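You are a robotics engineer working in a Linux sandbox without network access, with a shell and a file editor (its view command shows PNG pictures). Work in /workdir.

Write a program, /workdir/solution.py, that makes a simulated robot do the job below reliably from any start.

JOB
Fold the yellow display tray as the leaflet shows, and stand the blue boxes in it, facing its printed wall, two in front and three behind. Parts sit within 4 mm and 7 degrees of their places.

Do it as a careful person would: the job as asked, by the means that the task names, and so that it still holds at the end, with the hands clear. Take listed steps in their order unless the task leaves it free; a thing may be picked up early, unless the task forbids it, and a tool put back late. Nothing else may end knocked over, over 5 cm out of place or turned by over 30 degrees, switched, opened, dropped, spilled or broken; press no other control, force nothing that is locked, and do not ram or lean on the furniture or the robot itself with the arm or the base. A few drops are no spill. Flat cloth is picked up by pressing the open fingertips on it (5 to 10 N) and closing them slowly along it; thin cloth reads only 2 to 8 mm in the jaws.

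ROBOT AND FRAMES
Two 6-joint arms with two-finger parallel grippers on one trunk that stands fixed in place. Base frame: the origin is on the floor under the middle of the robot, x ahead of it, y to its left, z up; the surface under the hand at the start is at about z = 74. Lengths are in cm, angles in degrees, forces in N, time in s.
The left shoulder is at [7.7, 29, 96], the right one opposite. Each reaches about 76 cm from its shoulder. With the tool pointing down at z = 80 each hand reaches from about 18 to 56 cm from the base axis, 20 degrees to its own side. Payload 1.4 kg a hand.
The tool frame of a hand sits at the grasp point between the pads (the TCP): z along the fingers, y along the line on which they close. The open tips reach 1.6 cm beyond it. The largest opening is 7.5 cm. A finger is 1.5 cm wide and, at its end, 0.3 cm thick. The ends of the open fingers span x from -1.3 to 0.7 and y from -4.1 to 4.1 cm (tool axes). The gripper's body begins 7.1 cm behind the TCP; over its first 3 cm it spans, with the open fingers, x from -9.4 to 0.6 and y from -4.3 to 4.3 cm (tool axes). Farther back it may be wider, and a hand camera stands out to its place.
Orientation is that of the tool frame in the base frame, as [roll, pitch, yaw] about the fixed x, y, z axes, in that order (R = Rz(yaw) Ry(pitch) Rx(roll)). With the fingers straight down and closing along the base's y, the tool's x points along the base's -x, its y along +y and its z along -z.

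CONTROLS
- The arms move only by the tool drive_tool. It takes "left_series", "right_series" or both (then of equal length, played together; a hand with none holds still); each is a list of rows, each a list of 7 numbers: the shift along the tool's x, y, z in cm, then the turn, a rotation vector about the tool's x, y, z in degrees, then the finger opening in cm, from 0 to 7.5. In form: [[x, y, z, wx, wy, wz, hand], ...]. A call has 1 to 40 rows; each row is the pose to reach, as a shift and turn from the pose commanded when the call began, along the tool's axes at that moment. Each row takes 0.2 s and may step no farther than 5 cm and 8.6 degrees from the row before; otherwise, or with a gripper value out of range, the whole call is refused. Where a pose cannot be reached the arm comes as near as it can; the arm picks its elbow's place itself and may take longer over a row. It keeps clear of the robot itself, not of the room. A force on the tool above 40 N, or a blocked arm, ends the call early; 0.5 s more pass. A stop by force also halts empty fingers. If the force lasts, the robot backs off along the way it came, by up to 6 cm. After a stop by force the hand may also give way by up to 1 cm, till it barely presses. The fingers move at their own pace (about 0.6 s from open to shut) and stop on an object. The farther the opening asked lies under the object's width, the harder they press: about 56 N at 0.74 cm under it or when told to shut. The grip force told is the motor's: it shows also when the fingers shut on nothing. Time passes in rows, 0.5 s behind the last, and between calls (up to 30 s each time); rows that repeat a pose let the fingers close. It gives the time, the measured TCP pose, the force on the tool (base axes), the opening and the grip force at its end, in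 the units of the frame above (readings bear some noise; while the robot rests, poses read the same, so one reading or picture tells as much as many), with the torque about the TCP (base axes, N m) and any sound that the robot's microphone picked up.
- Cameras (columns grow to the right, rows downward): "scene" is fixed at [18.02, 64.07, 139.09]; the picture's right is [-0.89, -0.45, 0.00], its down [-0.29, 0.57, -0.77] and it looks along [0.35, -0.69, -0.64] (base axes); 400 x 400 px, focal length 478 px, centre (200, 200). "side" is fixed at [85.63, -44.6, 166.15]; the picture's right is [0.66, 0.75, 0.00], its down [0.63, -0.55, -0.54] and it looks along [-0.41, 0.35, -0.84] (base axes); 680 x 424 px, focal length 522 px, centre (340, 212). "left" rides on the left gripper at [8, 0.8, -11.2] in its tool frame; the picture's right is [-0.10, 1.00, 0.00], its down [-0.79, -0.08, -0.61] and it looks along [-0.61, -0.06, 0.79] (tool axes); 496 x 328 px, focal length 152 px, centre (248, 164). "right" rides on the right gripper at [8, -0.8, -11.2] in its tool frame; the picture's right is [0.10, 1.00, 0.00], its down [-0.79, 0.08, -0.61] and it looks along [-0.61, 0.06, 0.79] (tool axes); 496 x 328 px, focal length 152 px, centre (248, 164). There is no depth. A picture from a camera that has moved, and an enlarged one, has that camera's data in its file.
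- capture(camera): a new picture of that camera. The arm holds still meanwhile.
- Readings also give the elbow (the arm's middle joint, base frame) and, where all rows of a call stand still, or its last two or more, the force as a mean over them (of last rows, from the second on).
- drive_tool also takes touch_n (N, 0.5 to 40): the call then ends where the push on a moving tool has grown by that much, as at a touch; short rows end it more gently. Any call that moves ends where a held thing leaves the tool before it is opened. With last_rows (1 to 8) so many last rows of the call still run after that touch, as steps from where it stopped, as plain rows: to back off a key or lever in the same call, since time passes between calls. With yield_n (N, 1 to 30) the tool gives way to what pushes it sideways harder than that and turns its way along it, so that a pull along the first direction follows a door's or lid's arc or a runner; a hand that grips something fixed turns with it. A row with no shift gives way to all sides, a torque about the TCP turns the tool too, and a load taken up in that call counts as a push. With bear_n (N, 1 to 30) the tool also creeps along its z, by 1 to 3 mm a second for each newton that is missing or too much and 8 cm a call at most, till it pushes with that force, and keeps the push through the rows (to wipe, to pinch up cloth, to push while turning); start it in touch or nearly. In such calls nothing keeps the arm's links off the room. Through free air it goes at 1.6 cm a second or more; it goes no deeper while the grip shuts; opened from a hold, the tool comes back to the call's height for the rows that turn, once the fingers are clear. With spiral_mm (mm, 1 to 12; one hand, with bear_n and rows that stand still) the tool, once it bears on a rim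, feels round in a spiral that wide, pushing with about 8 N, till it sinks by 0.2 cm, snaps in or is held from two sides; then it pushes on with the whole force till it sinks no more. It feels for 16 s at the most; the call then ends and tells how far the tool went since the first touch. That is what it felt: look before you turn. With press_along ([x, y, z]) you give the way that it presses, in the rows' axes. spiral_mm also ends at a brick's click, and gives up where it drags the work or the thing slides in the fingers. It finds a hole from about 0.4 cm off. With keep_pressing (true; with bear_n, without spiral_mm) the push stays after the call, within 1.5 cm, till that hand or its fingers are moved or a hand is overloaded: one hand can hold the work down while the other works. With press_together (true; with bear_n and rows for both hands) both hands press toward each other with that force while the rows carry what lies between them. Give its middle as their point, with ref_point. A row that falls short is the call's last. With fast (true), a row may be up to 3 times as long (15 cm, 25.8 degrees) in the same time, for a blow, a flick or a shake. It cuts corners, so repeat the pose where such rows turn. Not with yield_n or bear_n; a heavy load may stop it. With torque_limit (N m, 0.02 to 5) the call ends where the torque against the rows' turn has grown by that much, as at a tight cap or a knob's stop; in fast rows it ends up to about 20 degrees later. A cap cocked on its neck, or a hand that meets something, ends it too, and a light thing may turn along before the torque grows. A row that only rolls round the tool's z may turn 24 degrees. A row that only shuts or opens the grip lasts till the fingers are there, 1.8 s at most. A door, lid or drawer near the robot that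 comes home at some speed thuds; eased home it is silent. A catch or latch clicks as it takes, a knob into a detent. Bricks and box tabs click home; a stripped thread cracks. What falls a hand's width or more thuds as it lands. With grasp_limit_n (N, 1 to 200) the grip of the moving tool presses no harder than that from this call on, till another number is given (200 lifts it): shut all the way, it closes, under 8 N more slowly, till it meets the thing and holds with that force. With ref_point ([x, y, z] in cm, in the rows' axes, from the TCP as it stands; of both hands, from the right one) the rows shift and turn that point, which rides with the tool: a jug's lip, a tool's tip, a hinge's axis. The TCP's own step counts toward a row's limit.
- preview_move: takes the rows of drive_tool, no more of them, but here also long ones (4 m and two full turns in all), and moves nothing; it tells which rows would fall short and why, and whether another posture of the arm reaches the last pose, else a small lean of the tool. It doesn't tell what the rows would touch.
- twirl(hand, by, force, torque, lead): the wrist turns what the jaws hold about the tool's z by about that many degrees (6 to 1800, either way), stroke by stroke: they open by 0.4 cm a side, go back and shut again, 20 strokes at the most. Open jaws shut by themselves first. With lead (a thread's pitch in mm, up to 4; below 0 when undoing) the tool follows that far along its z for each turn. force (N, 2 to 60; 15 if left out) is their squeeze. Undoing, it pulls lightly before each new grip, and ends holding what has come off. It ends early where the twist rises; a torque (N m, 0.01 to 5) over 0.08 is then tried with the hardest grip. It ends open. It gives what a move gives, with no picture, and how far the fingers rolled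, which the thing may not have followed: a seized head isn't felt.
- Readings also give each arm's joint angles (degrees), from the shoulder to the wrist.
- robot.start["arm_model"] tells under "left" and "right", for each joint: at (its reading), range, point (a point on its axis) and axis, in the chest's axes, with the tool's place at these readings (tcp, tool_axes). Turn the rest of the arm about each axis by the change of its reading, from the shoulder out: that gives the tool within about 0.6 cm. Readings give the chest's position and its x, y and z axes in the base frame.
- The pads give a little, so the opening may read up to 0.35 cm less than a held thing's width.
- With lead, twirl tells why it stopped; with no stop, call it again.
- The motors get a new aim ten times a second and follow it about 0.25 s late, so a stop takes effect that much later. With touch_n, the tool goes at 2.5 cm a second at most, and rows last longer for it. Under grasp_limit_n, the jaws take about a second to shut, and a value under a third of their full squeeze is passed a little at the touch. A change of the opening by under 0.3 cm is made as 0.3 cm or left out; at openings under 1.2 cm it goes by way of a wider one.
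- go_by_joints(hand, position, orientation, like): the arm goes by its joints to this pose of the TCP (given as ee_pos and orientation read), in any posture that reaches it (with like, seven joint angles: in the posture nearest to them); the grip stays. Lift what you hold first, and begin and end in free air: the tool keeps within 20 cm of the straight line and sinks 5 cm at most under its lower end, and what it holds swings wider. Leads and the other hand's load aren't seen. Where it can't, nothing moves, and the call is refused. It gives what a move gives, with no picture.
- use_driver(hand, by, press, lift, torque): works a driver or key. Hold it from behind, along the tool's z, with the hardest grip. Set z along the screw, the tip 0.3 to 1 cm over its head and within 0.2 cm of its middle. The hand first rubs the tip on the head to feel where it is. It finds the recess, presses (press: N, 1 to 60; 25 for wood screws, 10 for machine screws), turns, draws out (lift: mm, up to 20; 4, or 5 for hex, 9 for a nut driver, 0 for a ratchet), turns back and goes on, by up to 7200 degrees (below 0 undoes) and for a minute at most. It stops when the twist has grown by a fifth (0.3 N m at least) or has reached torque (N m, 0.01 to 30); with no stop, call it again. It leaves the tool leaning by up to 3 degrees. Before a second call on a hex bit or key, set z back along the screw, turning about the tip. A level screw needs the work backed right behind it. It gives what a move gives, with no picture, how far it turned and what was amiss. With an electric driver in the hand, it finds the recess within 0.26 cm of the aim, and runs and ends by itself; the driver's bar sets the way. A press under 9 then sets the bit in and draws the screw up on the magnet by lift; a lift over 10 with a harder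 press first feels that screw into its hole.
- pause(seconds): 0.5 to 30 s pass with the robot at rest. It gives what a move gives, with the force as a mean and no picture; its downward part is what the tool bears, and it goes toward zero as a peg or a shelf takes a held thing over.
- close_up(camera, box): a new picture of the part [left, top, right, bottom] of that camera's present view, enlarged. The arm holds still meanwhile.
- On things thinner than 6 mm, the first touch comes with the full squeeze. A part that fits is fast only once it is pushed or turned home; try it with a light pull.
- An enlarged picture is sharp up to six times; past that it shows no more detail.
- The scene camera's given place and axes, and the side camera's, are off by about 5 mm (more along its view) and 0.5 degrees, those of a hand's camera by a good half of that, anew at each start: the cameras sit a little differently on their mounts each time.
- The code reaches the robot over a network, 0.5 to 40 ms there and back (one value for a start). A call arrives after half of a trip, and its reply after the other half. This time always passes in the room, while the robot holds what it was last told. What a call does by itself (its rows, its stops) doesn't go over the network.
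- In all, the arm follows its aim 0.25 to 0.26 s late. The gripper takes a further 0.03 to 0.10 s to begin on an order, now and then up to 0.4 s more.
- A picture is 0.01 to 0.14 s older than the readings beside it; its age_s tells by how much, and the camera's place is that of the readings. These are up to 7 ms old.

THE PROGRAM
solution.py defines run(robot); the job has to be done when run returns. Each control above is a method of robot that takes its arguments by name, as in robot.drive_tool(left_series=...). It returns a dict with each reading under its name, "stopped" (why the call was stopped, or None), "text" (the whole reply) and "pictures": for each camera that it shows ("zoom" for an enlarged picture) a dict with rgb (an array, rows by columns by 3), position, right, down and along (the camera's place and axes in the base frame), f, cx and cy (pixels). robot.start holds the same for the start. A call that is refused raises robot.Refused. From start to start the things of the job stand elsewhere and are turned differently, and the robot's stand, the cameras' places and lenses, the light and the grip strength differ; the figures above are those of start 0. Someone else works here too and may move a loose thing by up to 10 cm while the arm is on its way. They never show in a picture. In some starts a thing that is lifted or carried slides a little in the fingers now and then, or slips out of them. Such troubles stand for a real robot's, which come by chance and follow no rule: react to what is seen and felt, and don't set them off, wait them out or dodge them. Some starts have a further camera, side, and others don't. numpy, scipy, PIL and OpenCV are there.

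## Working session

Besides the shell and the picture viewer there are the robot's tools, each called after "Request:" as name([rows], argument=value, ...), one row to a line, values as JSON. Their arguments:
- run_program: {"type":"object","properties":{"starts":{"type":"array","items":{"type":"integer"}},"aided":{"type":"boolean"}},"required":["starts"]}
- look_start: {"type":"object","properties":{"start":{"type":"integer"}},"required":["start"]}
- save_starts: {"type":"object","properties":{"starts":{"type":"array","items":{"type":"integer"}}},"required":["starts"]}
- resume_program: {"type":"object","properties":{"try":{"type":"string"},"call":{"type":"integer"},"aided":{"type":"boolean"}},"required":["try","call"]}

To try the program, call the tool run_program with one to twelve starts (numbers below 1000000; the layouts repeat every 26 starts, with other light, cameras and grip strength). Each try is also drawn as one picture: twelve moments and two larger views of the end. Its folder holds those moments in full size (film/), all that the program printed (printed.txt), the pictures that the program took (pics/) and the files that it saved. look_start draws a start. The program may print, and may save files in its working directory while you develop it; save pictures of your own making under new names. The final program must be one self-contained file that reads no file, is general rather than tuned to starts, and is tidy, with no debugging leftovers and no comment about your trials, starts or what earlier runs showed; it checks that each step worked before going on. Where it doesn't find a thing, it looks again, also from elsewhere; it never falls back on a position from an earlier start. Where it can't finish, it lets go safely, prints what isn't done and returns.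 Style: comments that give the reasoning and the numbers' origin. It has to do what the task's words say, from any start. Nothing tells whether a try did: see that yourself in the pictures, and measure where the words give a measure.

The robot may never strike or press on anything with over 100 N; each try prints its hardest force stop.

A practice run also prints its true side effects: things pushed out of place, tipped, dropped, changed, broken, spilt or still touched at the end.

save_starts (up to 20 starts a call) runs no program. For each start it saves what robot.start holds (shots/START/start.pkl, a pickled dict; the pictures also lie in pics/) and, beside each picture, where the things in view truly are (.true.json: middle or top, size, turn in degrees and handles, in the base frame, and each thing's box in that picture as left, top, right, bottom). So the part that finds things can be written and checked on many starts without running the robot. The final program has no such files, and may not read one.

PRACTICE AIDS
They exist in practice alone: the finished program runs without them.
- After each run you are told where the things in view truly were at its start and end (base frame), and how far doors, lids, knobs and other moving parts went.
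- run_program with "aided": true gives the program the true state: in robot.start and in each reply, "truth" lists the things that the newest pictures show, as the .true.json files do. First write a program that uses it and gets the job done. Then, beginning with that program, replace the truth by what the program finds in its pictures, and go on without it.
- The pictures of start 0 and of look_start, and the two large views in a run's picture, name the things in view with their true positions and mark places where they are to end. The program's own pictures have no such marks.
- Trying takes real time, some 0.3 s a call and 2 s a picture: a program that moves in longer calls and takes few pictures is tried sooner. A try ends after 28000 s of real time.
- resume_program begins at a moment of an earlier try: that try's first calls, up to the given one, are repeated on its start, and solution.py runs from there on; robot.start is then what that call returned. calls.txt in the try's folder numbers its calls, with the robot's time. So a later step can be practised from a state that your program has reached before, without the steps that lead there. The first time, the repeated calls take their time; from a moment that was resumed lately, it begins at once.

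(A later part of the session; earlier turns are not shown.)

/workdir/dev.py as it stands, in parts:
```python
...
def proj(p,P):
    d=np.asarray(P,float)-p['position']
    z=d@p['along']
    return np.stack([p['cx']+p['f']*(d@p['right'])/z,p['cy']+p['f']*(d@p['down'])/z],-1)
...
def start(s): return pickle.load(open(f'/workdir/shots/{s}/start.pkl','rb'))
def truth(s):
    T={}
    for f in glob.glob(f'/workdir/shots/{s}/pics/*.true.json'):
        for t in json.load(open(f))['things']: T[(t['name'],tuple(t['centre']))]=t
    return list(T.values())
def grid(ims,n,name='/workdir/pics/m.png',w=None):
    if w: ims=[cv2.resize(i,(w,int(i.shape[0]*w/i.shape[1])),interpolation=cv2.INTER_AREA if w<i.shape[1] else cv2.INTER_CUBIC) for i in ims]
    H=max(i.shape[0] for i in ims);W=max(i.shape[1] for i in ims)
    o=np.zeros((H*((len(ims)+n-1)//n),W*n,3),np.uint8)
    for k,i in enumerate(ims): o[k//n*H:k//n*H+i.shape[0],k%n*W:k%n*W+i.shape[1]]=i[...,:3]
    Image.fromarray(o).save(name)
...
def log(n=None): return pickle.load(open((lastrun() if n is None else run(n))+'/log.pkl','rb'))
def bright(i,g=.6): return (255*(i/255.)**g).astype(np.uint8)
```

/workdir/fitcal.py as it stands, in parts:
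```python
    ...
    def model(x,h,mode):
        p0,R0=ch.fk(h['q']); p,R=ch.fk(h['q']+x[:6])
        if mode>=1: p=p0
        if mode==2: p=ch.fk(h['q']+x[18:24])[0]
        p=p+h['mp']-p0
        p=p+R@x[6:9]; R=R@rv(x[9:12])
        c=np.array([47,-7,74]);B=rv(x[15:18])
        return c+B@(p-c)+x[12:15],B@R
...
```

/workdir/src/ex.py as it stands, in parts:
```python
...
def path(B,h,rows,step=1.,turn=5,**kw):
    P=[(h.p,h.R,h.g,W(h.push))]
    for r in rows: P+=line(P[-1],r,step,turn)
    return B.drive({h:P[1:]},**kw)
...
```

View /workdir/pics/m.png

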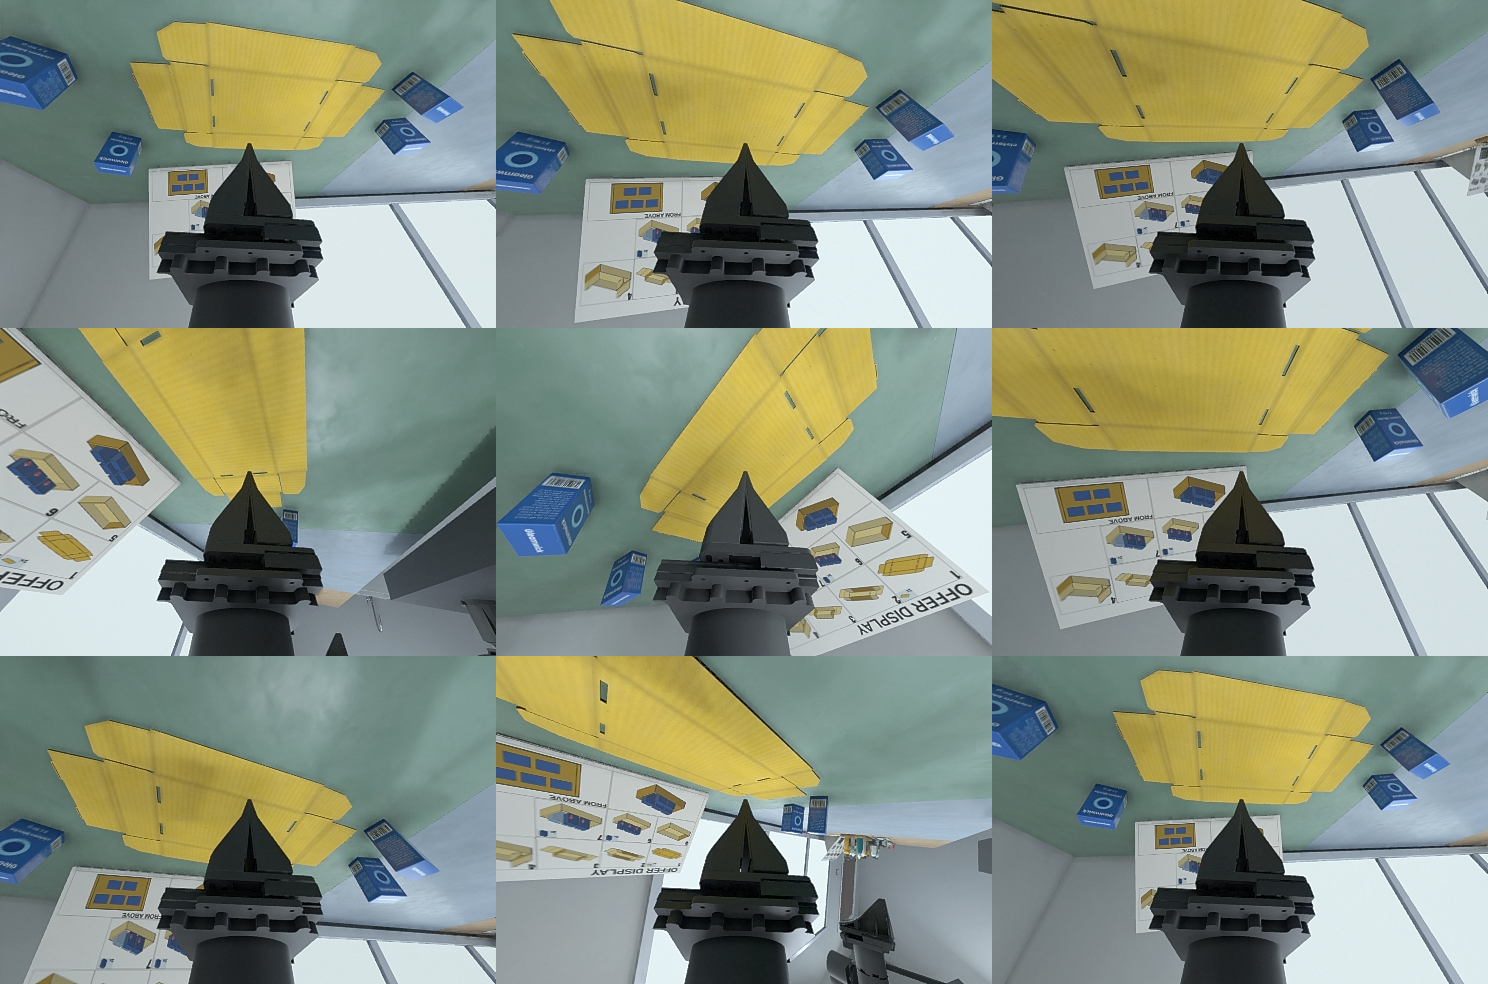

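```bash
mkdir -p /workdir/prog; cd /workdir/prog; cat > p1.py <<'E'
"""Fold the yellow display tray as the leaflet shows and stand the five blue boxes in it.

The arms first calibrate themselves on the flat blank, whose outline is known. They set the
boxes aside, slide the blank to where both wrists can roll over it, and follow the leaflet:
long walls, ears, end walls, inner walls till the tabs click, three boxes behind, two in front.
Each step begins with a fresh look, is checked by sight, touch or sound, and is done again
where it fell short.

Units are cm, degrees and N. In the tray's own frame X runs along its length to the robot's
right, Y away from the robot and Z up from the table; sx and sy (+1 or -1) name its sides.
"""
import itertools
from collections import namedtuple

import cv2
import numpy as np
from scipy.optimize import least_squares
from scipy.spatial.transform import Rotation

X, Y, Z = np.eye(3)
SIDES = (1, -1)
TABLE_Z = 74.0

# The blank, measured in rectified pictures.
CARD = 0.25                      # thickness
WALL_Y, WALL = 6.9, 5.37         # a long wall's crease, and its height
EAR_X = 11.0                     # an ear's crease
END_X = (11.3, 16.65, 17.35)     # the creases of an end: outer wall, its top, inner wall
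END_TIP = 22.5                   # the inner wall's free edge

BOX = np.array([5.4, 3.6, 8.2])
# The leaflet's view from above, in its order: the row at the back, then the one in front.
PLACES = [(0, 3.05), (6.65, 3.05), (-6.65, 3.05), (3.33, -3.05), (-3.33, -3.05)]


class Trouble(Exception):
    """A step did not go as planned."""


# ---------------------------------------------------------------- geometry

def rot(axis, angle):
    x, y, z = np.asarray(axis, float) / np.linalg.norm(axis)
    k, t = np.array([[0, -z, y], [z, 0, -x], [-y, x, 0]]), np.radians(angle)
    return np.eye(3) + np.sin(t) * k + (1 - np.cos(t)) * k @ k


def from_rotvec(vector):
    return Rotation.from_rotvec(vector, degrees=True).as_matrix()


def rotvec(R):
    return Rotation.from_matrix(R).as_rotvec(degrees=True)


def sin(angle):
    return np.sin(np.radians(angle))


def cos(angle):
    return np.cos(np.radians(angle))


def wrap(angle, period=360.0):
    return (angle + period / 2) % period - period / 2


def turn_between(axis, a, b):
    """The turn about a unit axis that takes a toward b."""
    return np.degrees(np.arctan2(np.linalg.det([axis, a, b]), a @ b - (a @ axis) * (b @ axis)))


def facing(heading, tilt=0.0, roll=0.0):
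    """Tool axes with the fingers down and the jaws across the heading. The camera looks along
    the heading; tilt swings the tips that way, and roll swings them to its left."""
    return rot(Z, heading) @ rot(X, roll) @ rot(Y, -tilt) @ np.diag([-1.0, 1.0, -1.0])


# ---------------------------------------------------------------- the arms

TIP = np.array([0.1, 0.0, 1.6])  # the point between the fingers' ends, from the TCP


class Pose(namedtuple("Pose", "p R gap load", defaults=(0.0, np.zeros(6)))):
    """Where the fingertips are to be, the opening, and the force and moment (N cm) that they
    are to exert there."""

    def raised(self, by):
        return self._replace(p=self.p + by * Z)

    def toward(self, other, t):
        return Pose(self.p + t * (other.p - self.p),
                    from_rotvec(t * rotvec(other.R @ self.R.T)) @ self.R,
                    other.gap, self.load + t * (other.load - self.load))


class Chain:
    """An arm's kinematics up to the fingertips, from robot.start["arm_model"]."""

    JOINTS = [0, 1, 3, 4, 5, 6]  # the model's third joint is fixed

    def __init__(self, model, chest):
        self.q0 = np.array(model["at"])[self.JOINTS]
        self.limits = np.array(model["range"])[self.JOINTS]
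        self.points = np.array(model["point"])[self.JOINTS] + chest
        self.axes = np.array(model["axis"])[self.JOINTS]
        self.axes /= np.linalg.norm(self.axes, axis=1)[:, None]
        self.R = Rotation.from_matrix(np.array(model["tool_axes"]).T).as_matrix()
        self.tip = np.array(model["tcp"]) + chest + self.R @ TIP

    def forward(self, q):
        """The tips' place, the tool's axes, and a point on and the direction of each joint."""
        R, t, points, axes = np.eye(3), np.zeros(3), [], []
        turns = from_rotvec(self.axes * (q - self.q0)[:, None])
        for point, axis, turn in zip(self.points, self.axes, turns):
            points.append(R @ point + t)
            axes.append(R @ axis)
            t = t + R @ (point - turn @ point)
            R = R @ turn
        return R @ self.tip + t, R @ self.R, np.array(points), np.array(axes)

    def estimate(self, p, R):
        """Joint angles in closed form: joints two to four are parallel, the last two cross."""
        a, c, n = self.axes, self.points, self.axes[1]
        D = R @ self.R.T
        wrist0 = c[5] + a[5] * (a[5] @ (c[4] - c[5]))
        wrist = p + D @ (wrist0 - self.tip) - c[0]
        d0 = turn_between(a[0], wrist0 - c[0], wrist)
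        D, wrist = rot(a[0], -d0) @ D, c[0] + rot(a[0], -d0) @ wrist
        now = turn_between(a[4], n, a[5])
        d4 = np.sign(now) * np.degrees(np.arccos(np.clip(n @ D @ a[5], -1, 1))) - now
        pitch = turn_between(n, rot(a[4], d4) @ a[5], D @ a[5])
        d5 = turn_between(a[5], a[4], rot(a[4], -d4) @ rot(n, -pitch) @ D @ a[4])
        upper, fore = c[2] - c[1], c[3] - c[2]
        span = wrist - rot(n, pitch) @ (wrist0 - c[3]) - c[1]
        bent = (span @ span - upper @ upper - fore @ fore) / (
            2 * np.linalg.norm(upper) * np.linalg.norm(fore))
        now = turn_between(n, upper, fore)
        d2 = np.sign(now) * np.degrees(np.arccos(np.clip(bent, -1, 1))) - now
        d1 = turn_between(n, upper + rot(n, d2) @ fore, span)
        d3 = pitch - d1 - d2
        return wrap(self.q0 + [d0, d1, d2 * np.sign(n @ a[2]), d3 * np.sign(n @ a[3]), d4, d5])

    def inverse(self, p, R):
        """Joint angles, and the degrees left to the nearest stop (below 0: out of reach)."""
        q = self.estimate(p, R)
        for _ in range(6):
            p1, R1, points, axes = self.forward(q)
            miss = np.r_[p - p1, 20 * np.radians(rotvec(R @ R1.T))]  # 20 cm: the hand's length
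            if not 0.01 < np.linalg.norm(miss) < 2:
                break
            J = np.vstack([np.cross(axes, p1 - points).T, 20 * axes.T])
            q = q + np.degrees(np.linalg.solve(J.T @ J + np.eye(6), J.T @ miss))
        room = min((q - self.limits[:, 0]).min(), (self.limits[:, 1] - q).min())
        return q, room if np.linalg.norm(miss) < 0.1 else -1.0


def hand_balls(pose):
    """Balls (x, y, z, radius) that cover the fingers, the gripper and its camera."""
    finger = [(0.1, 1.1, 0.5), (-0.2, 0, 0.7), (-0.5, -1.5, 1), (-0.6, -3.3, 1.2),
              (-2.2, -3.6, 1), (-0.9, -5.5, 1.5), (-3.5, -5.7, 1.5), (-6, -6.6, 1.2)]
    balls = [(x, s * (pose.gap + r) / 2, z, r) for s in SIDES for x, z, r in finger]
    balls += [(x, y, -8.6, 1.9) for x in (-7.9, -5.5, -3.2, -0.9) for y in (-2.9, 0, 2.9)]
    balls += [(-4.3, 0, z, 3.2) for z in (-12, -14.5, -17)] + [(-8.3, 0, -11.3, 2.2)]
    balls += [(x, 0, -12.3, 1) for x in (0, 2, 4, 6)] + [(8.3, 0, -11.7, 2)]
    balls = np.array(balls)
    return np.c_[(balls[:, :3] - TIP) @ pose.R.T + pose.p, balls[:, 3]]


def clearance(a, b):
    """The least distance between two sets of balls."""
    apart = np.linalg.norm(a[:, None, :3] - b[None, :, :3], axis=2)
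    return (apart - a[:, None, 3] - b[None, :, 3]).min()


class Arm:
    """One arm: what it reads, how that differs from the truth, and what it was last told."""

    # Measured on the arms: how far friction leaves each joint behind its command (degrees),
    # and each joint's stiffness (N cm a radian).
    FRICTION = np.array([0.2, 0.7, 0.6, 0.5, 0.35, 0.35])
    STIFFNESS = np.array([8000.0, 8000, 8000, 1000, 1000, 1000])
    MIDDLE = np.array([45.0, 0.0, TABLE_Z])  # the stand's lean is reckoned about this point

    def __init__(self, name, start):
        self.name = name
        self.sx = 1 if name == "right" else -1
        self.chain = Chain(start["arm_model"][name], np.array(start["chest position"]))
        # Joint offsets (6), the stand's shift and lean (3 + 3), the camera's on its mount (3 + 3).
        self.errors = np.zeros(18)
        self.sense = np.zeros(6)  # the way that each joint last moved
        self.read(start)
        self.restart(float(np.clip(self.width, 0, 7.5)))

    def read(self, reply):
        R = Rotation.from_euler("xyz", reply[self.name + "_orientation"], degrees=True).as_matrix()
        self.width = reply[self.name + "_grip_width"]
        self.reading = Pose(np.array(reply[self.name + "_ee_pos"]) + R @ TIP, R, self.width)
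        self.q = np.array(reply[self.name + "_joint angles"])[Chain.JOINTS]

    def restart(self, gap):
        """After any stop the robot takes the measured pose as the commanded one."""
        self.sent = self.reading._replace(gap=gap)
        self.aim = self.now._replace(gap=gap)
        self.aim_q = self.q

    def pose_at(self, q):
        """Where the fingertips truly are at these joint readings."""
        p, R = self.chain.forward(q + self.errors[:6])[:2]
        lean = from_rotvec(self.errors[9:12])
        return Pose(self.MIDDLE + lean @ (p - self.MIDDLE) + self.errors[6:9], lean @ R)

    def corrected(self, q, reading):
        """The true pose for a reading, which is finer than the rounded joint angles."""
        pose = self.pose_at(q)
        return Pose(pose.p + reading.p - self.chain.forward(q)[0], pose.R, reading.gap)

    @property
    def now(self):
        return self.corrected(self.q, self.reading)

    def solve(self, pose):
        """The joint readings for a true pose, and their room as Chain.inverse gives it."""
        back = from_rotvec(self.errors[9:12]).T
        p = self.MIDDLE + back @ (pose.p - self.errors[6:9] - self.MIDDLE)
        q, room = self.chain.inverse(p, back @ pose.R)
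        q = q - self.errors[:6]
        limits = self.chain.limits
        return q, min(room, (q - limits[:, 0]).min(), (limits[:, 1] - q).min())

    def reaches(self, *poses, room=4.0):
        return all(self.solve(pose)[1] >= room for pose in poses)

    def command(self, q, pose):
        """What to tell the soft joints so that they get to q and exert the pose's load."""
        self.sense = np.clip(self.sense + (q - self.aim_q) / 0.1, -1, 1)
        self.aim, self.aim_q = pose, q
        p, _, points, axes = self.chain.forward(q + self.errors[:6])
        torques = np.cross(axes, p - points) @ pose.load[:3] + axes @ pose.load[3:]
        lead = self.FRICTION * self.sense + np.degrees(torques / self.STIFFNESS)
        return Pose(*self.chain.forward(q + lead)[:2], pose.gap)

    def balls(self, q, gap):
        """Balls that cover the hand, the wrist, the forearm and the upper arm."""
        _, _, c, axes = self.chain.forward(q + self.errors[:6])
        c = c + self.errors[6:9]
        links = [[*(c[4] + 1.5 * np.sign(axes[4] @ (c[4] - c[3])) * axes[4]), 3.7],
                 [*(c[3] + c[4]) / 2, 3.5]]
        links += [[*(c[3] + t * (c[2] - c[3])), 4.2] for t in np.linspace(0, 1, 8)]
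        links += [[*(c[1] + t * (c[2] - c[1])), 4.8] for t in np.linspace(0, 1, 7)]
        return np.vstack([hand_balls(self.pose_at(q)._replace(gap=gap)), links])


class Body:
    """Both arms, moved in true coordinates."""

    def __init__(self, robot):
        self.robot = robot
        self.arms = {1: Arm("right", robot.start), -1: Arm("left", robot.start)}
        self.heard = ""

    def take(self, reply):
        for arm in self.arms.values():
            if arm.name + "_ee_pos" in reply:
                arm.read(reply)
        self.heard += str(reply.get("heard") or "")
        return reply

    def move(self, paths, step=1.0, turn=5.0, grip=None):
        """Lead each arm of paths through its poses, by at most step cm, turn degrees and
        2 N a row. Nothing moves unless all of it is in reach and the arms stay apart."""
        arms = list(paths)
        rows = [[arm.aim for arm in arms]]
        for goals in zip(*paths.values()):
            pairs = list(zip(rows[-1], goals))
            count = max(max(np.linalg.norm(b.p - a.p) / step,
                            np.linalg.norm(rotvec(b.R @ a.R.T)) / turn,
                            np.linalg.norm((b.load - a.load) / [2, 2, 2, 30, 30, 30]))
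                        for a, b in pairs)
            count = max(1, int(np.ceil(count - 1e-6)))
            rows += [[a.toward(b, k / count) for a, b in pairs] for k in range(1, count + 1)]
        still = [arm.balls(arm.q, arm.width) for arm in self.arms.values() if arm not in arms]
        plan = []
        for row in rows[1:]:
            solved = [arm.solve(pose) for arm, pose in zip(arms, row)]
            if min(room for _, room in solved) < 0:
                raise Trouble("a pose is out of reach")
            plan.append([(arm, q, pose) for arm, (q, _), pose in zip(arms, solved, row)])
            if clearance(*[arm.balls(q, pose.gap) for arm, q, pose in plan[-1]], *still) < 0.3:
                raise Trouble("the arms would meet")
        self.send(arms, [[arm.command(q, pose) for arm, q, pose in row] for row in plan], grip)

    def send(self, arms, rows, grip):
        """Play commanded poses, cut to drive_tool's limits of 5 cm, 8.6 degrees and 40 rows."""
        while rows:
            fine = [[arm.sent for arm in arms]]
            for row in rows:
                pairs = list(zip(fine[-1], row))
                count = 1 + int(max(max(np.linalg.norm(b.p - a.p) / 4.6,
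                                        np.linalg.norm(rotvec(b.R @ a.R.T)) / 8.4)
                                    for a, b in pairs))
                fine += [[a.toward(b, k / count) for a, b in pairs] for k in range(1, count + 1)]
            rows = fine[1:]
            # A call's turn stays below half a circle, where a rotation vector would flip.
            batch = list(itertools.takewhile(
                lambda row: all(np.linalg.norm(rotvec(arm.sent.R.T @ pose.R)) < 150
                                for arm, pose in zip(arms, row)), rows[:40]))
            call = {} if grip is None else {"grasp_limit_n": grip}
            for arm, poses in zip(arms, zip(*batch)):
                p0, R0 = arm.sent[:2]
                call[arm.name + "_series"] = [
                    [float(v) for v in (*(R0.T @ (p - R @ TIP - p0) + TIP), *rotvec(R0.T @ R), gap)]
                    for p, R, gap, _ in poses]
                arm.sent = poses[-1]
            reply = self.take(self.robot.drive_tool(**call))
            why = reply.get("stopped") or ("out of reach" if "out of reach" in reply["text"] else "")
            if not why:
                rows = rows[len(batch):]
                continue
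            if "left the tool" not in why:
                for arm in self.arms.values():
                    arm.restart(arm.sent.gap)
                raise Trouble(why)
            # Card that slides in the jaws ends a call too. Go on from that row, and give the
            # other hand back the push that the stop took from it.
            idle = [arm for arm in self.arms.values() if arm not in arms]
            done = int(why.split("row ")[1].split()[0].strip(":")) - 1
            rows = [row + [arm.sent for arm in idle] for row in rows[done:]]
            arms = arms + idle
            for arm in arms:
                arm.sent = arm.reading._replace(gap=arm.sent.gap)

    def travel(self, goals, step=4.0):
        """Go through free air by the joints, so that no wrist winds past its stop, and never
        below the straight way's height. The last rows let the arm come to rest."""
        ends = {arm: arm.solve(goal) for arm, goal in goals.items()}
        if min(room for _, room in ends.values()) < 0:
            raise Trouble("a pose is out of reach")
        count = 1 + int(max(max(np.abs(q - arm.aim_q).max() / 7,
                                np.linalg.norm(goals[arm].p - arm.aim.p) / (0.85 * step))
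                            for arm, (q, _) in ends.items()))
        paths = {arm: [] for arm in goals}
        for arm, goal in goals.items():
            for t in np.arange(1, count) / count:
                pose = arm.pose_at(arm.aim_q + t * (ends[arm][0] - arm.aim_q))._replace(gap=goal.gap)
                level = pose.raised(max(0, arm.aim.toward(goal, t).p[2] - pose.p[2]))
                paths[arm].append(level if arm.reaches(level, room=0) else pose)
            paths[arm] += [goal] * 3
        self.move(paths, step, 8.0)

    def look(self, arm):
        picture = self.take(self.robot.capture(camera=arm.name))["pictures"][arm.name]
        return View(picture, self, arm)

    def look_from_room(self):
        """The fixed cameras are a centimetre or so off: good for finding, not for measuring."""
        names = [name for name in ("scene", "side") if name in self.robot.start["pictures"]]
        return [View(self.take(self.robot.capture(camera=name))["pictures"][name], self)
                for name in names]


E
cat > ../solution.py <<'E'
import pickle
exec(open('/workdir/prog/p1.py').read())
def run(robot):
    B=Body(robot); LOG=[]
    park=lambda a: Pose(np.array([29.,-36*a.sx,92]),facing(0))
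    B.travel({a:park(a) for a in B.arms.values()})
    for cam in robot.start['pictures']:
        if cam in('scene','side'):
            r=B.take(robot.capture(camera=cam)); LOG.append((cam,r,{a.name:(a.q,tuple(a.reading)) for a in B.arms.values()}))
    for a in B.arms.values():
        for x,y,z,h,t,r in [(36,26,91,25,0,0),(47,27,90,5,15,0),(47,16,87,85,5,-10),(44,8,86,90,10,-30),(40,10,93,15,10,0),(37,6,86,0,32,0),(40,2,86,-40,10,10),(39,10,86,0,5,30),(40,16,86,0,8,-15)]:
            p=Pose(np.array([x,-y*a.sx,z],float),facing(h*a.sx,t,r*a.sx))
            if not a.reaches(p): print('no',a.name,x,y,z); continue
            B.travel({a:p}); r=B.take(robot.capture(camera=a.name)); LOG.append((a.name,r,{a.name:(a.q,tuple(a.reading)) for a in B.arms.values()}))
        B.travel({a:park(a)})
    pickle.dump((robot.start,LOG),open('log.pkl','wb'))
E
```

```text
(no output)
```

Request:
run_program(starts=[0,1,2,4,7,9], aided=true)

```text
start 0: the program ran to its end; ended at 53 s after 41 calls; force stops 0; side effects: none; picture: runs/062_start0/film.png
truly, at the start (base frame, cm): yellow display tray middle [50.9, -3.4, 74.1], turned -59.0 degrees; cistern block box middle [43.1, 26.6, 78.1], turned -28.0 degrees; cistern block box middle [53.5, 29.0, 78.1], turned -102.0 degrees; cistern block box middle [38.4, -32.9, 78.1], turned -128.0 degrees; cistern block box middle [46.3, -30.3, 78.1], turned -74.0 degrees; cistern block box middle [68.0, -26.2, 78.1], turned 79.0 degrees; yellow display tray left inner wall middle [40.6, 13.6, 74.1], turned to 0.0 degrees (shut 90.0, open 0.0); yellow display tray left front ear middle [35.6, 3.7, 74.1], turned to 0.0 degrees (shut 90.0, open 0.0); yellow display tray left wall top middle [42.1, 11.1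, 74.1], turned to 0.0 degrees (shut 90.0, open 0.0); yellow display tray left outer wall middle [43.7, 8.6, 74.1], turned to 0.0 degrees (shut 90.0, open 0.0); yellow display tray left back ear middle [51.7, 13.5, 74.1], turned to 0.0 degrees (shut 90.0, open 0.0); yellow display tray front wall middle [42.8, -8.4, 74.1], turned to 0.0 degrees (shut 90.0, open 0.0); yellow display tray back wall middle [59.1, 1.6, 74.1], turned to 0.0 degrees (shut 90.0, open 0.0); yellow display tray right front ear middle [50.2, -20.3, 74.1], turned to 0.0 degrees (shut 90.0, open 0.0); yellow display tray right outer wall middle [58.2, -15.4, 74.1], turned to 0.0 degrees (shut 90.0, open 0.0)
truly, at the end (base frame, cm): yellow display tray middle [50.9, -3.4, 74.1], turned -59.0 degrees; cistern block box middle [43.1, 26.6, 78.1], turned -28.0 degrees; cistern block box middle [53.5, 29.0, 78.1], turned -102.0 degrees; cistern block box middle [38.4, -32.9, 78.1], turned -128.0 degrees; cistern block box middle [46.3, -30.3, 78.1], turned -74.0 degrees; cistern block box middle [68.0, -26.2, 78.1], turned 79.0 degrees; yellow display tray left inner wall middle [40.6, 13.6, 74.1], turned to 0.0 degrees (shut 90.0, open 0.0); yellow display tray right front ear middle [50.2, -20.3, 74.1], turned to 0.0 degrees (shut 90.0, open 0.0); yellow display tray left wall top middle [42.1, 11.1, 74.1], turned to 0.0 degrees (shut 90.0, open 0.0); yellow display tray left outer wall middle [43.7, 8.6, 74.1], turned to 0.0 degrees (shut 90.0, open 0.0); yellow display tray front wall middle [42.8, -8.4, 74.1], turned to 0.0 degrees (shut 90.0, open 0.0); yellow display tray left back ear middle [51.7, 13.5, 74.1], turned to 0.0 degrees (shut 90.0, open 0.0); yellow display tray left front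 ear middle [35.6, 3.7, 74.1], turned to 0.0 degrees (shut 90.0, open 0.0); yellow display tray right wall top middle [59.7, -17.9, 74.1], turned to 0.0 degrees (shut 90.0, open 0.0); yellow display tray right outer wall middle [58.2, -15.4, 74.1], turned to 0.0 degrees (shut 90.0, open 0.0); yellow display tray right inner wall middle [61.3, -20.4, 74.1], turned to 0.0 degrees (shut 90.0, open 0.0)
truly, parts that move: yellow display tray left inner wall turns from 90 (shut) to 0 (open) degrees: 0 at the start, 0 to 0 on the way, 0 at the end; yellow display tray left front ear turns from 90 (shut) to 0 (open) degrees: 0 at the start, 0 to 0 on the way, 0 at the end; yellow display tray left wall top turns from 90 (shut) to 0 (open) degrees: 0 at the start, 0 to 0 on the way, 0 at the end; yellow display tray left outer wall turns from 90 (shut) to 0 (open) degrees: 0 at the start, 0 to 0 on the way, 0 at the end; yellow display tray left back ear turns from 90 (shut) to 0 (open) degrees: 0 at the start, 0 to 0 on the way, 0 at the end; yellow display tray front wall turns from 90 (shut) to 0 (open) degrees: 0 at the start, 0 to 0 on the way, 0 at the end; yellow display tray back wall turns from 90 (shut) to 0 (open) degrees: 0 at the start, 0 to 0 on the way, 0 at the end; yellow display tray right front ear turns from 90 (shut) to 0 (open) degrees: 0 at the start, 0 to 0 on the way, 0 at the end

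start 1: the program ran to its end; ended at 54 s after 41 calls; force stops 0; side effects: none; picture: runs/062_start1/film.png
truly, at the start (base frame, cm): yellow display tray middle [47.0, 3.7, 74.1], turned -101.0 degrees; cistern block box middle [37.1, 22.8, 78.1], turned 41.0 degrees; cistern block box middle [50.3, 31.1, 78.1], turned -17.0 degrees; cistern block box middle [39.3, -25.6, 78.1], turned -124.0 degrees; cistern block box middle [47.9, -28.9, 78.1], turned -101.0 degrees; cistern block box middle [60.4, -25.0, 78.1], turned 83.0 degrees; yellow display tray left front ear middle [40.6, 19.4, 74.1], turned to 0.0 degrees (shut 90.0, open 0.0); yellow display tray right front ear middle [35.0, -8.2, 74.1], turned to 0.0 degrees (shut 90.0, open 0.0); yellow display tray right inner wall middle [43.0, -15.8, 74.1], turned to 0.0 degrees (shut 90.0, open 0.0); yellow display tray right wall top middle [43.6, -12.9, 74.1], turned to 0.0 degrees (shut 90.0, open 0.0); yellow display tray front wall middle [37.6, 5.6, 74.1], turned to 0.0 degrees (shut 90.0, open 0.0); yellow display tray right outer wall middle [44.2, -10.0, 74.1], turned to 0.0 degrees (shut 90.0, open 0.0); yellow display tray left outer wall middle [49.8, 17.5, 74.1], turned to 0.0 degrees (shut 90.0, open 0.0); yellow display tray left wall top middle [50.4, 20.4, 74.1], turned to 0.0 degrees (shut 90.0, open 0.0); yellow display tray left inner wall middle [51.0, 23.3, 74.1], turned to 0.0 degrees (shut 90.0, open 0.0); yellow display tray right back ear middle [53.5, -11.9, 74.1], turned to 0.0 degrees (shut 90.0, open 0.0)
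truly, at the end (base frame, cm): yellow display tray middle [47.0, 3.7, 74.1], turned -101.0 degrees; cistern block box middle [37.1, 22.8, 78.1], turned 41.0 degrees; cistern block box middle [50.3, 31.1, 78.1], turned -17.0 degrees; cistern block box middle [39.3, -25.6, 78.1], turned -124.0 degrees; cistern block box middle [47.9, -28.9, 78.1], turned -101.0 degrees; cistern block box middle [60.4, -25.0, 78.1], turned 83.0 degrees; yellow display tray left front ear middle [40.6, 19.4, 74.1], turned to 0.0 degrees (shut 90.0, open 0.0); yellow display tray right inner wall middle [43.0, -15.8, 74.1], turned to 0.0 degrees (shut 90.0, open 0.0); yellow display tray left inner wall middle [51.0, 23.3, 74.1], turned to 0.0 degrees (shut 90.0, open 0.0); yellow display tray left wall top middle [50.4, 20.4, 74.1], turned to 0.0 degrees (shut 90.0, open 0.0); yellow display tray right wall top middle [43.6, -12.9, 74.1], turned to 0.0 degrees (shut 90.0, open 0.0); yellow display tray left outer wall middle [49.8, 17.5, 74.1], turned to 0.0 degrees (shut 90.0, open 0.0); yellow display tray right front ear middle [35.0, -8.2, 74.1], turned to 0.0 degrees (shut 90.0, open 0.0); yellow display tray right outer wall middle [44.2, -10.0, 74.1], turned to 0.0 degrees (shut 90.0, open 0.0); yellow display tray front wall middle [37.6, 5.6, 74.1], turned to 0.0 degrees (shut 90.0, open 0.0); yellow display tray right back ear middle [53.5, -11.9, 74.1], turned to 0.0 degrees (shut 90.0, open 0.0)
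truly, parts that move: yellow display tray left front ear turns from 90 (shut) to 0 (open) degrees: 0 at the start, 0 to 0 on the way, 0 at the end; yellow display tray right front ear turns from 90 (shut) to 0 (open) degrees: 0 at the start, 0 to 0 on the way, 0 at the end; yellow display tray right inner wall turns from 90 (shut) to 0 (open) degrees: 0 at the start, 0 to 0 on the way, 0 at the end; yellow display tray right wall top turns from 90 (shut) to 0 (open) degrees: 0 at the start, 0 to 0 on the way, 0 at the end; yellow display tray front wall turns from 90 (shut) to 0 (open) degrees: 0 at the start, 0 to 0 on the way, 0 at the end; yellow display tray right outer wall turns from 90 (shut) to 0 (open) degrees: 0 at the start, 0 to 0 on the way, 0 at the end; yellow display tray left outer wall turns from 90 (shut) to 0 (open) degrees: 0 at the start, 0 to 0 on the way, 0 at the end; yellow display tray left wall top turns from 90 (shut) to 0 (open) degrees: 0 at the start, 0 to 0 on the way, 0 at the end

start 2: the program ran to its end; ended at 54 s after 41 calls; force stops 0; side effects: none; picture: runs/062_start2/film.png
truly, at the start (base frame, cm): yellow display tray middle [47.4, 6.4, 74.1], turned -108.0 degrees; cistern block box middle [36.1, 28.5, 78.1], turned -69.0 degrees; cistern block box middle [52.4, 39.1, 78.1], turned -106.0 degrees; cistern block box middle [41.1, -24.3, 78.1], turned 109.0 degrees; cistern block box middle [50.0, -22.3, 78.1], turned 97.0 degrees; cistern block box middle [67.0, -24.0, 78.1], turned -60.0 degrees; yellow display tray front wall middle [38.3, 9.4, 74.1], turned to 0.0 degrees (shut 90.0, open 0.0); yellow display tray left front ear middle [42.8, 22.7, 74.1], turned to 0.0 degrees (shut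 90.0, open 0.0); yellow display tray right front ear middle [34.0, -4.0, 74.1], turned to 0.0 degrees (shut 90.0, open 0.0); yellow display tray left outer wall middle [51.8, 19.6, 74.1], turned to 0.0 degrees (shut 90.0, open 0.0); yellow display tray left wall top middle [52.7, 22.5, 74.1], turned to 0.0 degrees (shut 90.0, open 0.0); yellow display tray left inner wall middle [53.6, 25.3, 74.1], turned to 0.0 degrees (shut 90.0, open 0.0); yellow display tray right outer wall middle [43.0, -6.9, 74.1], turned to 0.0 degrees (shut 90.0, open 0.0); yellow display tray right wall top middle [42.0, -9.8, 74.1], turned to 0.0 degrees (shut 90.0, open 0.0); yellow display tray back wall middle [56.5, 3.3, 74.1], turned to 0.0 degrees (shut 90.0, open 0.0); yellow display tray left back ear middle [60.8, 16.7, 74.1], turned to 0.0 degrees (shut 90.0, open 0.0)
truly, at the end (base frame, cm): yellow display tray middle [47.4, 6.4, 74.1], turned -108.0 degrees; cistern block box middle [36.1, 28.5, 78.1], turned -69.0 degrees; cistern block box middle [52.4, 39.1, 78.1], turned -106.0 degrees; cistern block box middle [41.1, -24.3, 78.1], turned 109.0 degrees; cistern block box middle [50.0, -22.3, 78.1], turned 97.0 degrees; cistern block box middle [67.0, -24.0, 78.1], turned -60.0 degrees; yellow display tray left front ear middle [42.8, 22.7, 74.1], turned to 0.0 degrees (shut 90.0, open 0.0); yellow display tray right inner wall middle [41.1, -12.6, 74.1], turned to 0.0 degrees (shut 90.0, open 0.0); yellow display tray left inner wall middle [53.6, 25.3, 74.1], turned to 0.0 degrees (shut 90.0, open 0.0); yellow display tray left wall top middle [52.7, 22.5, 74.1], turned to 0.0 degrees (shut 90.0, open 0.0); yellow display tray left outer wall middle [51.8, 19.6, 74.1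], turned to 0.0 degrees (shut 90.0, open 0.0); yellow display tray front wall middle [38.3, 9.4, 74.1], turned to 0.0 degrees (shut 90.0, open 0.0); yellow display tray right wall top middle [42.0, -9.8, 74.1], turned to 0.0 degrees (shut 90.0, open 0.0); yellow display tray right outer wall middle [43.0, -6.9, 74.1], turned to 0.0 degrees (shut 90.0, open 0.0); yellow display tray right front ear middle [34.0, -4.0, 74.1], turned to 0.0 degrees (shut 90.0, open 0.0); yellow display tray right back ear middle [51.9, -10.0, 74.1], turned to 0.0 degrees (shut 90.0, open 0.0)
truly, parts that move: yellow display tray front wall turns from 90 (shut) to 0 (open) degrees: 0 at the start, 0 to 0 on the way, 0 at the end; yellow display tray left front ear turns from 90 (shut) to 0 (open) degrees: 0 at the start, 0 to 0 on the way, 0 at the end; yellow display tray right front ear turns from 90 (shut) to 0 (open) degrees: 0 at the start, 0 to 0 on the way, 0 at the end; yellow display tray left outer wall turns from 90 (shut) to 0 (open) degrees: 0 at the start, 0 to 0 on the way, 0 at the end; yellow display tray left wall top turns from 90 (shut) to 0 (open) degrees: 0 at the start, 0 to 0 on the way, 0 at the end; yellow display tray left inner wall turns from 90 (shut) to 0 (open) degrees: 0 at the start, 0 to 0 on the way, 0 at the end; yellow display tray right outer wall turns from 90 (shut) to 0 (open) degrees: 0 at the start, 0 to 0 on the way, 0 at the end; yellow display tray right wall top turns from 90 (shut) to 0 (open) degrees: 0 at the start, 0 to 0 on the way, 0 at the end

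start 4: the program ran to its end; ended at 52 s after 41 calls; force stops 0; side effects: none; picture: runs/062_start4/film.png
truly, at the start (base frame, cm): yellow display tray middle [50.0, 5.4, 74.1], turned -74.0 degrees; cistern block box middle [34.2, 26.5, 78.1], turned -78.0 degrees; cistern block box middle [49.7, 34.3, 78.1], turned -71.0 degrees; cistern block box middle [33.3, -25.1, 78.1], turned -75.0 degrees; cistern block box middle [42.5, -31.6, 78.1], turned -117.0 degrees; cistern block box middle [69.7, -22.1, 78.1], turned -88.0 degrees; yellow display tray right front ear middle [45.0, -10.8, 74.1], turned to 0.0 degrees (shut 90.0, open 0.0); yellow display tray front wall middle [40.9, 2.7, 74.1], turned to 0.0 degrees (shut 90.0, open 0.0); yellow display tray left front ear middle [37.0, 16.2, 74.1], turned to 0.0 degrees (shut 90.0, open 0.0); yellow display tray right outer wall middle [54.0, -8.0, 74.1], turned to 0.0 degrees (shut 90.0, open 0.0); yellow display tray right wall top middle [54.9, -10.9, 74.1], turned to 0.0 degrees (shut 90.0, open 0.0); yellow display tray left inner wall middle [44.4, 24.5, 74.1], turned to 0.0 degrees (shut 90.0, open 0.0); yellow display tray left wall top middle [45.2, 21.7, 74.1], turned to 0.0 degrees (shut 90.0, open 0.0); yellow display tray right inner wall middle [55.7, -13.7, 74.1], turned to 0.0 degrees (shut 90.0, open 0.0); yellow display tray left outer wall middle [46.1, 18.8, 74.1], turned to 0.0 degrees (shut 90.0, open 0.0); yellow display tray right back ear middle [63.1, -5.4, 74.1], turned to 0.0 degrees (shut 90.0, open 0.0)
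truly, at the end (base frame, cm): yellow display tray middle [50.0, 5.4, 74.1], turned -74.0 degrees; cistern block box middle [34.2, 26.5, 78.1], turned -78.0 degrees; cistern block box middle [49.7, 34.3, 78.1], turned -71.0 degrees; cistern block box middle [33.3, -25.1, 78.1], turned -75.0 degrees; cistern block box middle [42.5, -31.6, 78.1], turned -117.0 degrees; cistern block box middle [69.7, -22.1, 78.1], turned -88.0 degrees; yellow display tray left inner wall middle [44.4, 24.5, 74.1], turned to 0.0 degrees (shut 90.0, open 0.0); yellow display tray left front ear middle [37.0, 16.2, 74.1], turned to 0.0 degrees (shut 90.0, open 0.0); yellow display tray left wall top middle [45.2, 21.7, 74.1], turned to 0.0 degrees (shut 90.0, open 0.0); yellow display tray left outer wall middle [46.1, 18.8, 74.1], turned to 0.0 degrees (shut 90.0, open 0.0); yellow display tray left back ear middle [55.1, 21.6, 74.1], turned to 0.0 degrees (shut 90.0, open 0.0); yellow display tray right front ear middle [45.0, -10.8, 74.1], turned to 0.0 degrees (shut 90.0, open 0.0); yellow display tray right inner wall middle [55.7, -13.7, 74.1], turned to 0.0 degrees (shut 90.0, open 0.0); yellow display tray front wall middle [40.9, 2.7, 74.1], turned to 0.0 degrees (shut 90.0, open 0.0); yellow display tray right wall top middle [54.9, -10.9, 74.1], turned to 0.0 degrees (shut 90.0, open 0.0); yellow display tray right outer wall middle [54.0, -8.0, 74.1], turned to 0.0 degrees (shut 90.0, open 0.0)
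truly, parts that move: yellow display tray right front ear turns from 90 (shut) to 0 (open) degrees: 0 at the start, 0 to 0 on the way, 0 at the end; yellow display tray front wall turns from 90 (shut) to 0 (open) degrees: 0 at the start, 0 to 0 on the way, 0 at the end; yellow display tray left front ear turns from 90 (shut) to 0 (open) degrees: 0 at the start, 0 to 0 on the way, 0 at the end; yellow display tray right outer wall turns from 90 (shut) to 0 (open) degrees: 0 at the start, 0 to 0 on the way, 0 at the end; yellow display tray right wall top turns from 90 (shut) to 0 (open) degrees: 0 at the start, 0 to 0 on the way, 0 at the end; yellow display tray left inner wall turns from 90 (shut) to 0 (open) degrees: 0 at the start, 0 to 0 on the way, 0 at the end; yellow display tray left wall top turns from 90 (shut) to 0 (open) degrees: 0 at the start, 0 to 0 on the way, 0 at the end; yellow display tray right inner wall turns from 90 (shut) to 0 (open) degrees: 0 at the start, 0 to 0 on the way, 0 at the end

start 7: the program ran to its end; ended at 52 s after 41 calls; force stops 0; side effects: none; picture: runs/062_start7/film.png
truly, at the start (base frame, cm): yellow display tray middle [46.9, 9.2, 74.1], turned -114.0 degrees; cistern block box middle [47.4, 39.7, 78.1], turned 128.0 degrees; cistern block box middle [61.7, 35.7, 78.1], turned 43.0 degrees; cistern block box middle [35.0, -18.4, 78.1], turned -114.0 degrees; cistern block box middle [48.5, -21.8, 78.1], turned -74.0 degrees; cistern block box middle [66.5, -24.7, 78.1], turned 67.0 degrees; yellow display tray front wall middle [38.2, 13.1, 74.1], turned to 0.0 degrees (shut 90.0, open 0.0); yellow display tray right front ear middle [32.6, 0.2, 74.1], turned to 0.0 degrees (shut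 90.0, open 0.0); yellow display tray left front ear middle [44.0, 25.9, 74.1], turned to 0.0 degrees (shut 90.0, open 0.0); yellow display tray right outer wall middle [41.2, -3.6, 74.1], turned to 0.0 degrees (shut 90.0, open 0.0); yellow display tray left outer wall middle [52.6, 22.0, 74.1], turned to 0.0 degrees (shut 90.0, open 0.0); yellow display tray right wall top middle [40.0, -6.3, 74.1], turned to 0.0 degrees (shut 90.0, open 0.0); yellow display tray left wall top middle [53.8, 24.8, 74.1], turned to 0.0 degrees (shut 90.0, open 0.0); yellow display tray right inner wall middle [38.8, -9.0, 74.1], turned to 0.0 degrees (shut 90.0, open 0.0); yellow display tray left inner wall middle [55.0, 27.4, 74.1], turned to 0.0 degrees (shut 90.0, open 0.0); yellow display tray back wall middle [55.7, 5.3, 74.1], turned to 0.0 degrees (shut 90.0, open 0.0)
truly, at the end (base frame, cm): yellow display tray middle [46.9, 9.2, 74.1], turned -114.0 degrees; cistern block box middle [47.4, 39.7, 78.1], turned 128.0 degrees; cistern block box middle [61.7, 35.7, 78.1], turned 43.0 degrees; cistern block box middle [35.0, -18.4, 78.1], turned -114.0 degrees; cistern block box middle [48.5, -21.8, 78.1], turned -74.0 degrees; cistern block box middle [66.5, -24.7, 78.1], turned 67.0 degrees; yellow display tray left front ear middle [44.0, 25.9, 74.1], turned to 0.0 degrees (shut 90.0, open 0.0); yellow display tray front wall middle [38.2, 13.1, 74.1], turned to 0.0 degrees (shut 90.0, open 0.0); yellow display tray left wall top middle [53.8, 24.8, 74.1], turned to 0.0 degrees (shut 90.0, open 0.0); yellow display tray left inner wall middle [55.0, 27.4, 74.1], turned to 0.0 degrees (shut 90.0, open 0.0); yellow display tray left outer wall middle [52.6, 22.0, 74.1],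 turned to 0.0 degrees (shut 90.0, open 0.0); yellow display tray right inner wall middle [38.8, -9.0, 74.1], turned to 0.0 degrees (shut 90.0, open 0.0); yellow display tray right wall top middle [40.0, -6.3, 74.1], turned to 0.0 degrees (shut 90.0, open 0.0); yellow display tray right outer wall middle [41.2, -3.6, 74.1], turned to 0.0 degrees (shut 90.0, open 0.0); yellow display tray right back ear middle [49.8, -7.5, 74.1], turned to 0.0 degrees (shut 90.0, open 0.0); yellow display tray right front ear middle [32.6, 0.2, 74.1], turned to 0.0 degrees (shut 90.0, open 0.0)
truly, parts that move: yellow display tray front wall turns from 90 (shut) to 0 (open) degrees: 0 at the start, 0 to 0 on the way, 0 at the end; yellow display tray right front ear turns from 90 (shut) to 0 (open) degrees: 0 at the start, 0 to 0 on the way, 0 at the end; yellow display tray left front ear turns from 90 (shut) to 0 (open) degrees: 0 at the start, 0 to 0 on the way, 0 at the end; yellow display tray right outer wall turns from 90 (shut) to 0 (open) degrees: 0 at the start, 0 to 0 on the way, 0 at the end; yellow display tray left outer wall turns from 90 (shut) to 0 (open) degrees: 0 at the start, 0 to 0 on the way, 0 at the end; yellow display tray right wall top turns from 90 (shut) to 0 (open) degrees: 0 at the start, 0 to 0 on the way, 0 at the end; yellow display tray left wall top turns from 90 (shut) to 0 (open) degrees: 0 at the start, 0 to 0 on the way, 0 at the end; yellow display tray right inner wall turns from 90 (shut) to 0 (open) degrees: 0 at the start, 0 to 0 on the way, 0 at the end

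start 9: the program ran to its end; ended at 53 s after 41 calls; force stops 0; side effects: none; picture: runs/062_start9/film.png
truly, at the start (base frame, cm): yellow display tray middle [49.8, 5.2, 74.1], turned -80.0 degrees; cistern block box middle [46.3, 30.6, 78.1], turned -93.0 degrees; cistern block box middle [64.3, 28.1, 78.1], turned -123.0 degrees; cistern block box middle [34.8, -24.1, 78.1], turned 39.0 degrees; cistern block box middle [43.9, -28.1, 78.1], turned -93.0 degrees; cistern block box middle [56.8, -29.6, 78.1], turned -74.0 degrees; yellow display tray left front ear middle [38.1, 17.4, 74.1], turned to 0.0 degrees (shut 90.0, open 0.0); yellow display tray left outer wall middle [47.4, 19.0, 74.1], turned to 0.0 degrees (shut 90.0, open 0.0); yellow display tray left wall top middle [46.9, 21.9, 74.1], turned to 0.0 degrees (shut 90.0, open 0.0); yellow display tray left inner wall middle [46.3, 24.8, 74.1], turned to 0.0 degrees (shut 90.0, open 0.0); yellow display tray front wall middle [40.4, 3.6, 74.1], turned to 0.0 degrees (shut 90.0, open 0.0); yellow display tray left back ear middle [56.7, 20.7, 74.1], turned to 0.0 degrees (shut 90.0, open 0.0); yellow display tray back wall middle [59.2, 6.9, 74.1], turned to 0.0 degrees (shut 90.0, open 0.0); yellow display tray right front ear middle [43.0, -10.3, 74.1], turned to 0.0 degrees (shut 90.0, open 0.0); yellow display tray right outer wall middle [52.3, -8.6, 74.1], turned to 0.0 degrees (shut 90.0, open 0.0); yellow display tray right wall top middle [52.8, -11.5, 74.1], turned to 0.0 degrees (shut 90.0, open 0.0)
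truly, at the end (base frame, cm): yellow display tray middle [49.8, 5.2, 74.1], turned -80.0 degrees; cistern block box middle [46.3, 30.6, 78.1], turned -93.0 degrees; cistern block box middle [64.3, 28.1, 78.1], turned -123.0 degrees; cistern block box middle [34.8, -24.1, 78.1], turned 39.0 degrees; cistern block box middle [43.9, -28.1, 78.1], turned -93.0 degrees; cistern block box middle [56.8, -29.6, 78.1], turned -74.0 degrees; yellow display tray left inner wall middle [46.3, 24.8, 74.1], turned to 0.0 degrees (shut 90.0, open 0.0); yellow display tray left front ear middle [38.1, 17.4, 74.1], turned to 0.0 degrees (shut 90.0, open 0.0); yellow display tray left wall top middle [46.9, 21.9, 74.1], turned to 0.0 degrees (shut 90.0, open 0.0); yellow display tray left outer wall middle [47.4, 19.0, 74.1], turned to 0.0 degrees (shut 90.0, open 0.0); yellow display tray right front ear middle [43.0, -10.3, 74.1], turned to 0.0 degrees (shut 90.0, open 0.0); yellow display tray left back ear middle [56.7, 20.7, 74.1], turned to 0.0 degrees (shut 90.0, open 0.0); yellow display tray right inner wall middle [53.3, -14.4, 74.1], turned to 0.0 degrees (shut 90.0, open 0.0); yellow display tray front wall middle [40.4, 3.6, 74.1], turned to 0.0 degrees (shut 90.0, open 0.0); yellow display tray right wall top middle [52.8, -11.5, 74.1], turned to 0.0 degrees (shut 90.0, open 0.0); yellow display tray right outer wall middle [52.3, -8.6, 74.1], turned to 0.0 degrees (shut 90.0, open 0.0)
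truly, parts that move: yellow display tray left front ear turns from 90 (shut) to 0 (open) degrees: 0 at the start, 0 to 0 on the way, 0 at the end; yellow display tray left outer wall turns from 90 (shut) to 0 (open) degrees: 0 at the start, 0 to 0 on the way, 0 at the end; yellow display tray left wall top turns from 90 (shut) to 0 (open) degrees: 0 at the start, 0 to 0 on the way, 0 at the end; yellow display tray left inner wall turns from 90 (shut) to 0 (open) degrees: 0 at the start, 0 to 0 on the way, 0 at the end; yellow display tray front wall turns from 90 (shut) to 0 (open) degrees: 0 at the start, 0 to 0 on the way, 0 at the end; yellow display tray left back ear turns from 90 (shut) to 0 (open) degrees: 0 at the start, 0 to 0 on the way, 0 at the end; yellow display tray back wall turns from 90 (shut) to 0 (open) degrees: 0 at the start, 0 to 0 on the way, 0 at the end; yellow display tray right front ear turns from 90 (shut) to 0 (open) degrees: 0 at the start, 0 to 0 on the way, 0 at the end
```

```bash
cd /workdir; ls runs | tail -6
```

```text
062_start0
062_start1
062_start2
062_start4
062_start7
062_start9
```

```bash
cd /workdir
cat > bx.py <<'E'
from dev import *
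import sys; sys.path.insert(0,'src')
from kin import *
ims=[]
for s in (2,7):
    st,L=pickle.load(open(f'runs/062_start{s}/log.pkl','rb'))
    for t in [t for t in truth(s) if 'box' in t['name']][:4]:
        R=rot(Z,t['yaw']); c=np.array(t['centre']); row=[]
        for n,u,v,d,w,h in((-Y,X,Z,1.8,5.4,8.2),(Y,-X,Z,1.8,5.4,8.2),(X,Y,Z,2.7,3.6,8.2),(-X,-Y,Z,2.7,3.6,8.2),(Z,X,Y,4.1,5.4,3.6)):
            n,u,v=R@n,R@u,R@v; best=(0,None)
            for cam,r,_ in L:
                p=r['pictures'][cam]; C=np.array([c+n*d+a*u*w/2+b*v*h/2 for a,b in((-1,1),(1,1),(1,-1),(-1,-1))]); q=proj(p,C).astype(np.float32)
                if (p['position']-C[0])@n<0 or ((C-p['position'])@p['along']).min()<2 or q.min()<0 or q[:,0].max()>2*p['cx'] or q[:,1].max()>2*p['cy']: continue
                A=cv2.contourArea(q)
                if A>best[0]: best=(A,p,q)
            if best[1] is None: ims.append(np.zeros((200,200,3),np.uint8)); continue
            m=best[2].mean(0); r=np.ptp(best[2],axis=0).max()*.75+8
            im=cv2.resize(cv2.getRectSubPix(best[1]['rgb'],(int(2*r),int(2*r)),(float(m[0]),float(m[1]))),(200,200),interpolation=cv2.INTER_CUBIC)[::-1,::-1].copy()
            cv2.putText(im,str(t['yaw']),(2,14),0,.5,(255,255,0)); ims.append(bright(im,.8))
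grid(ims,10,w=190)
E
python3 bx.py
```

```text
(no output)
```

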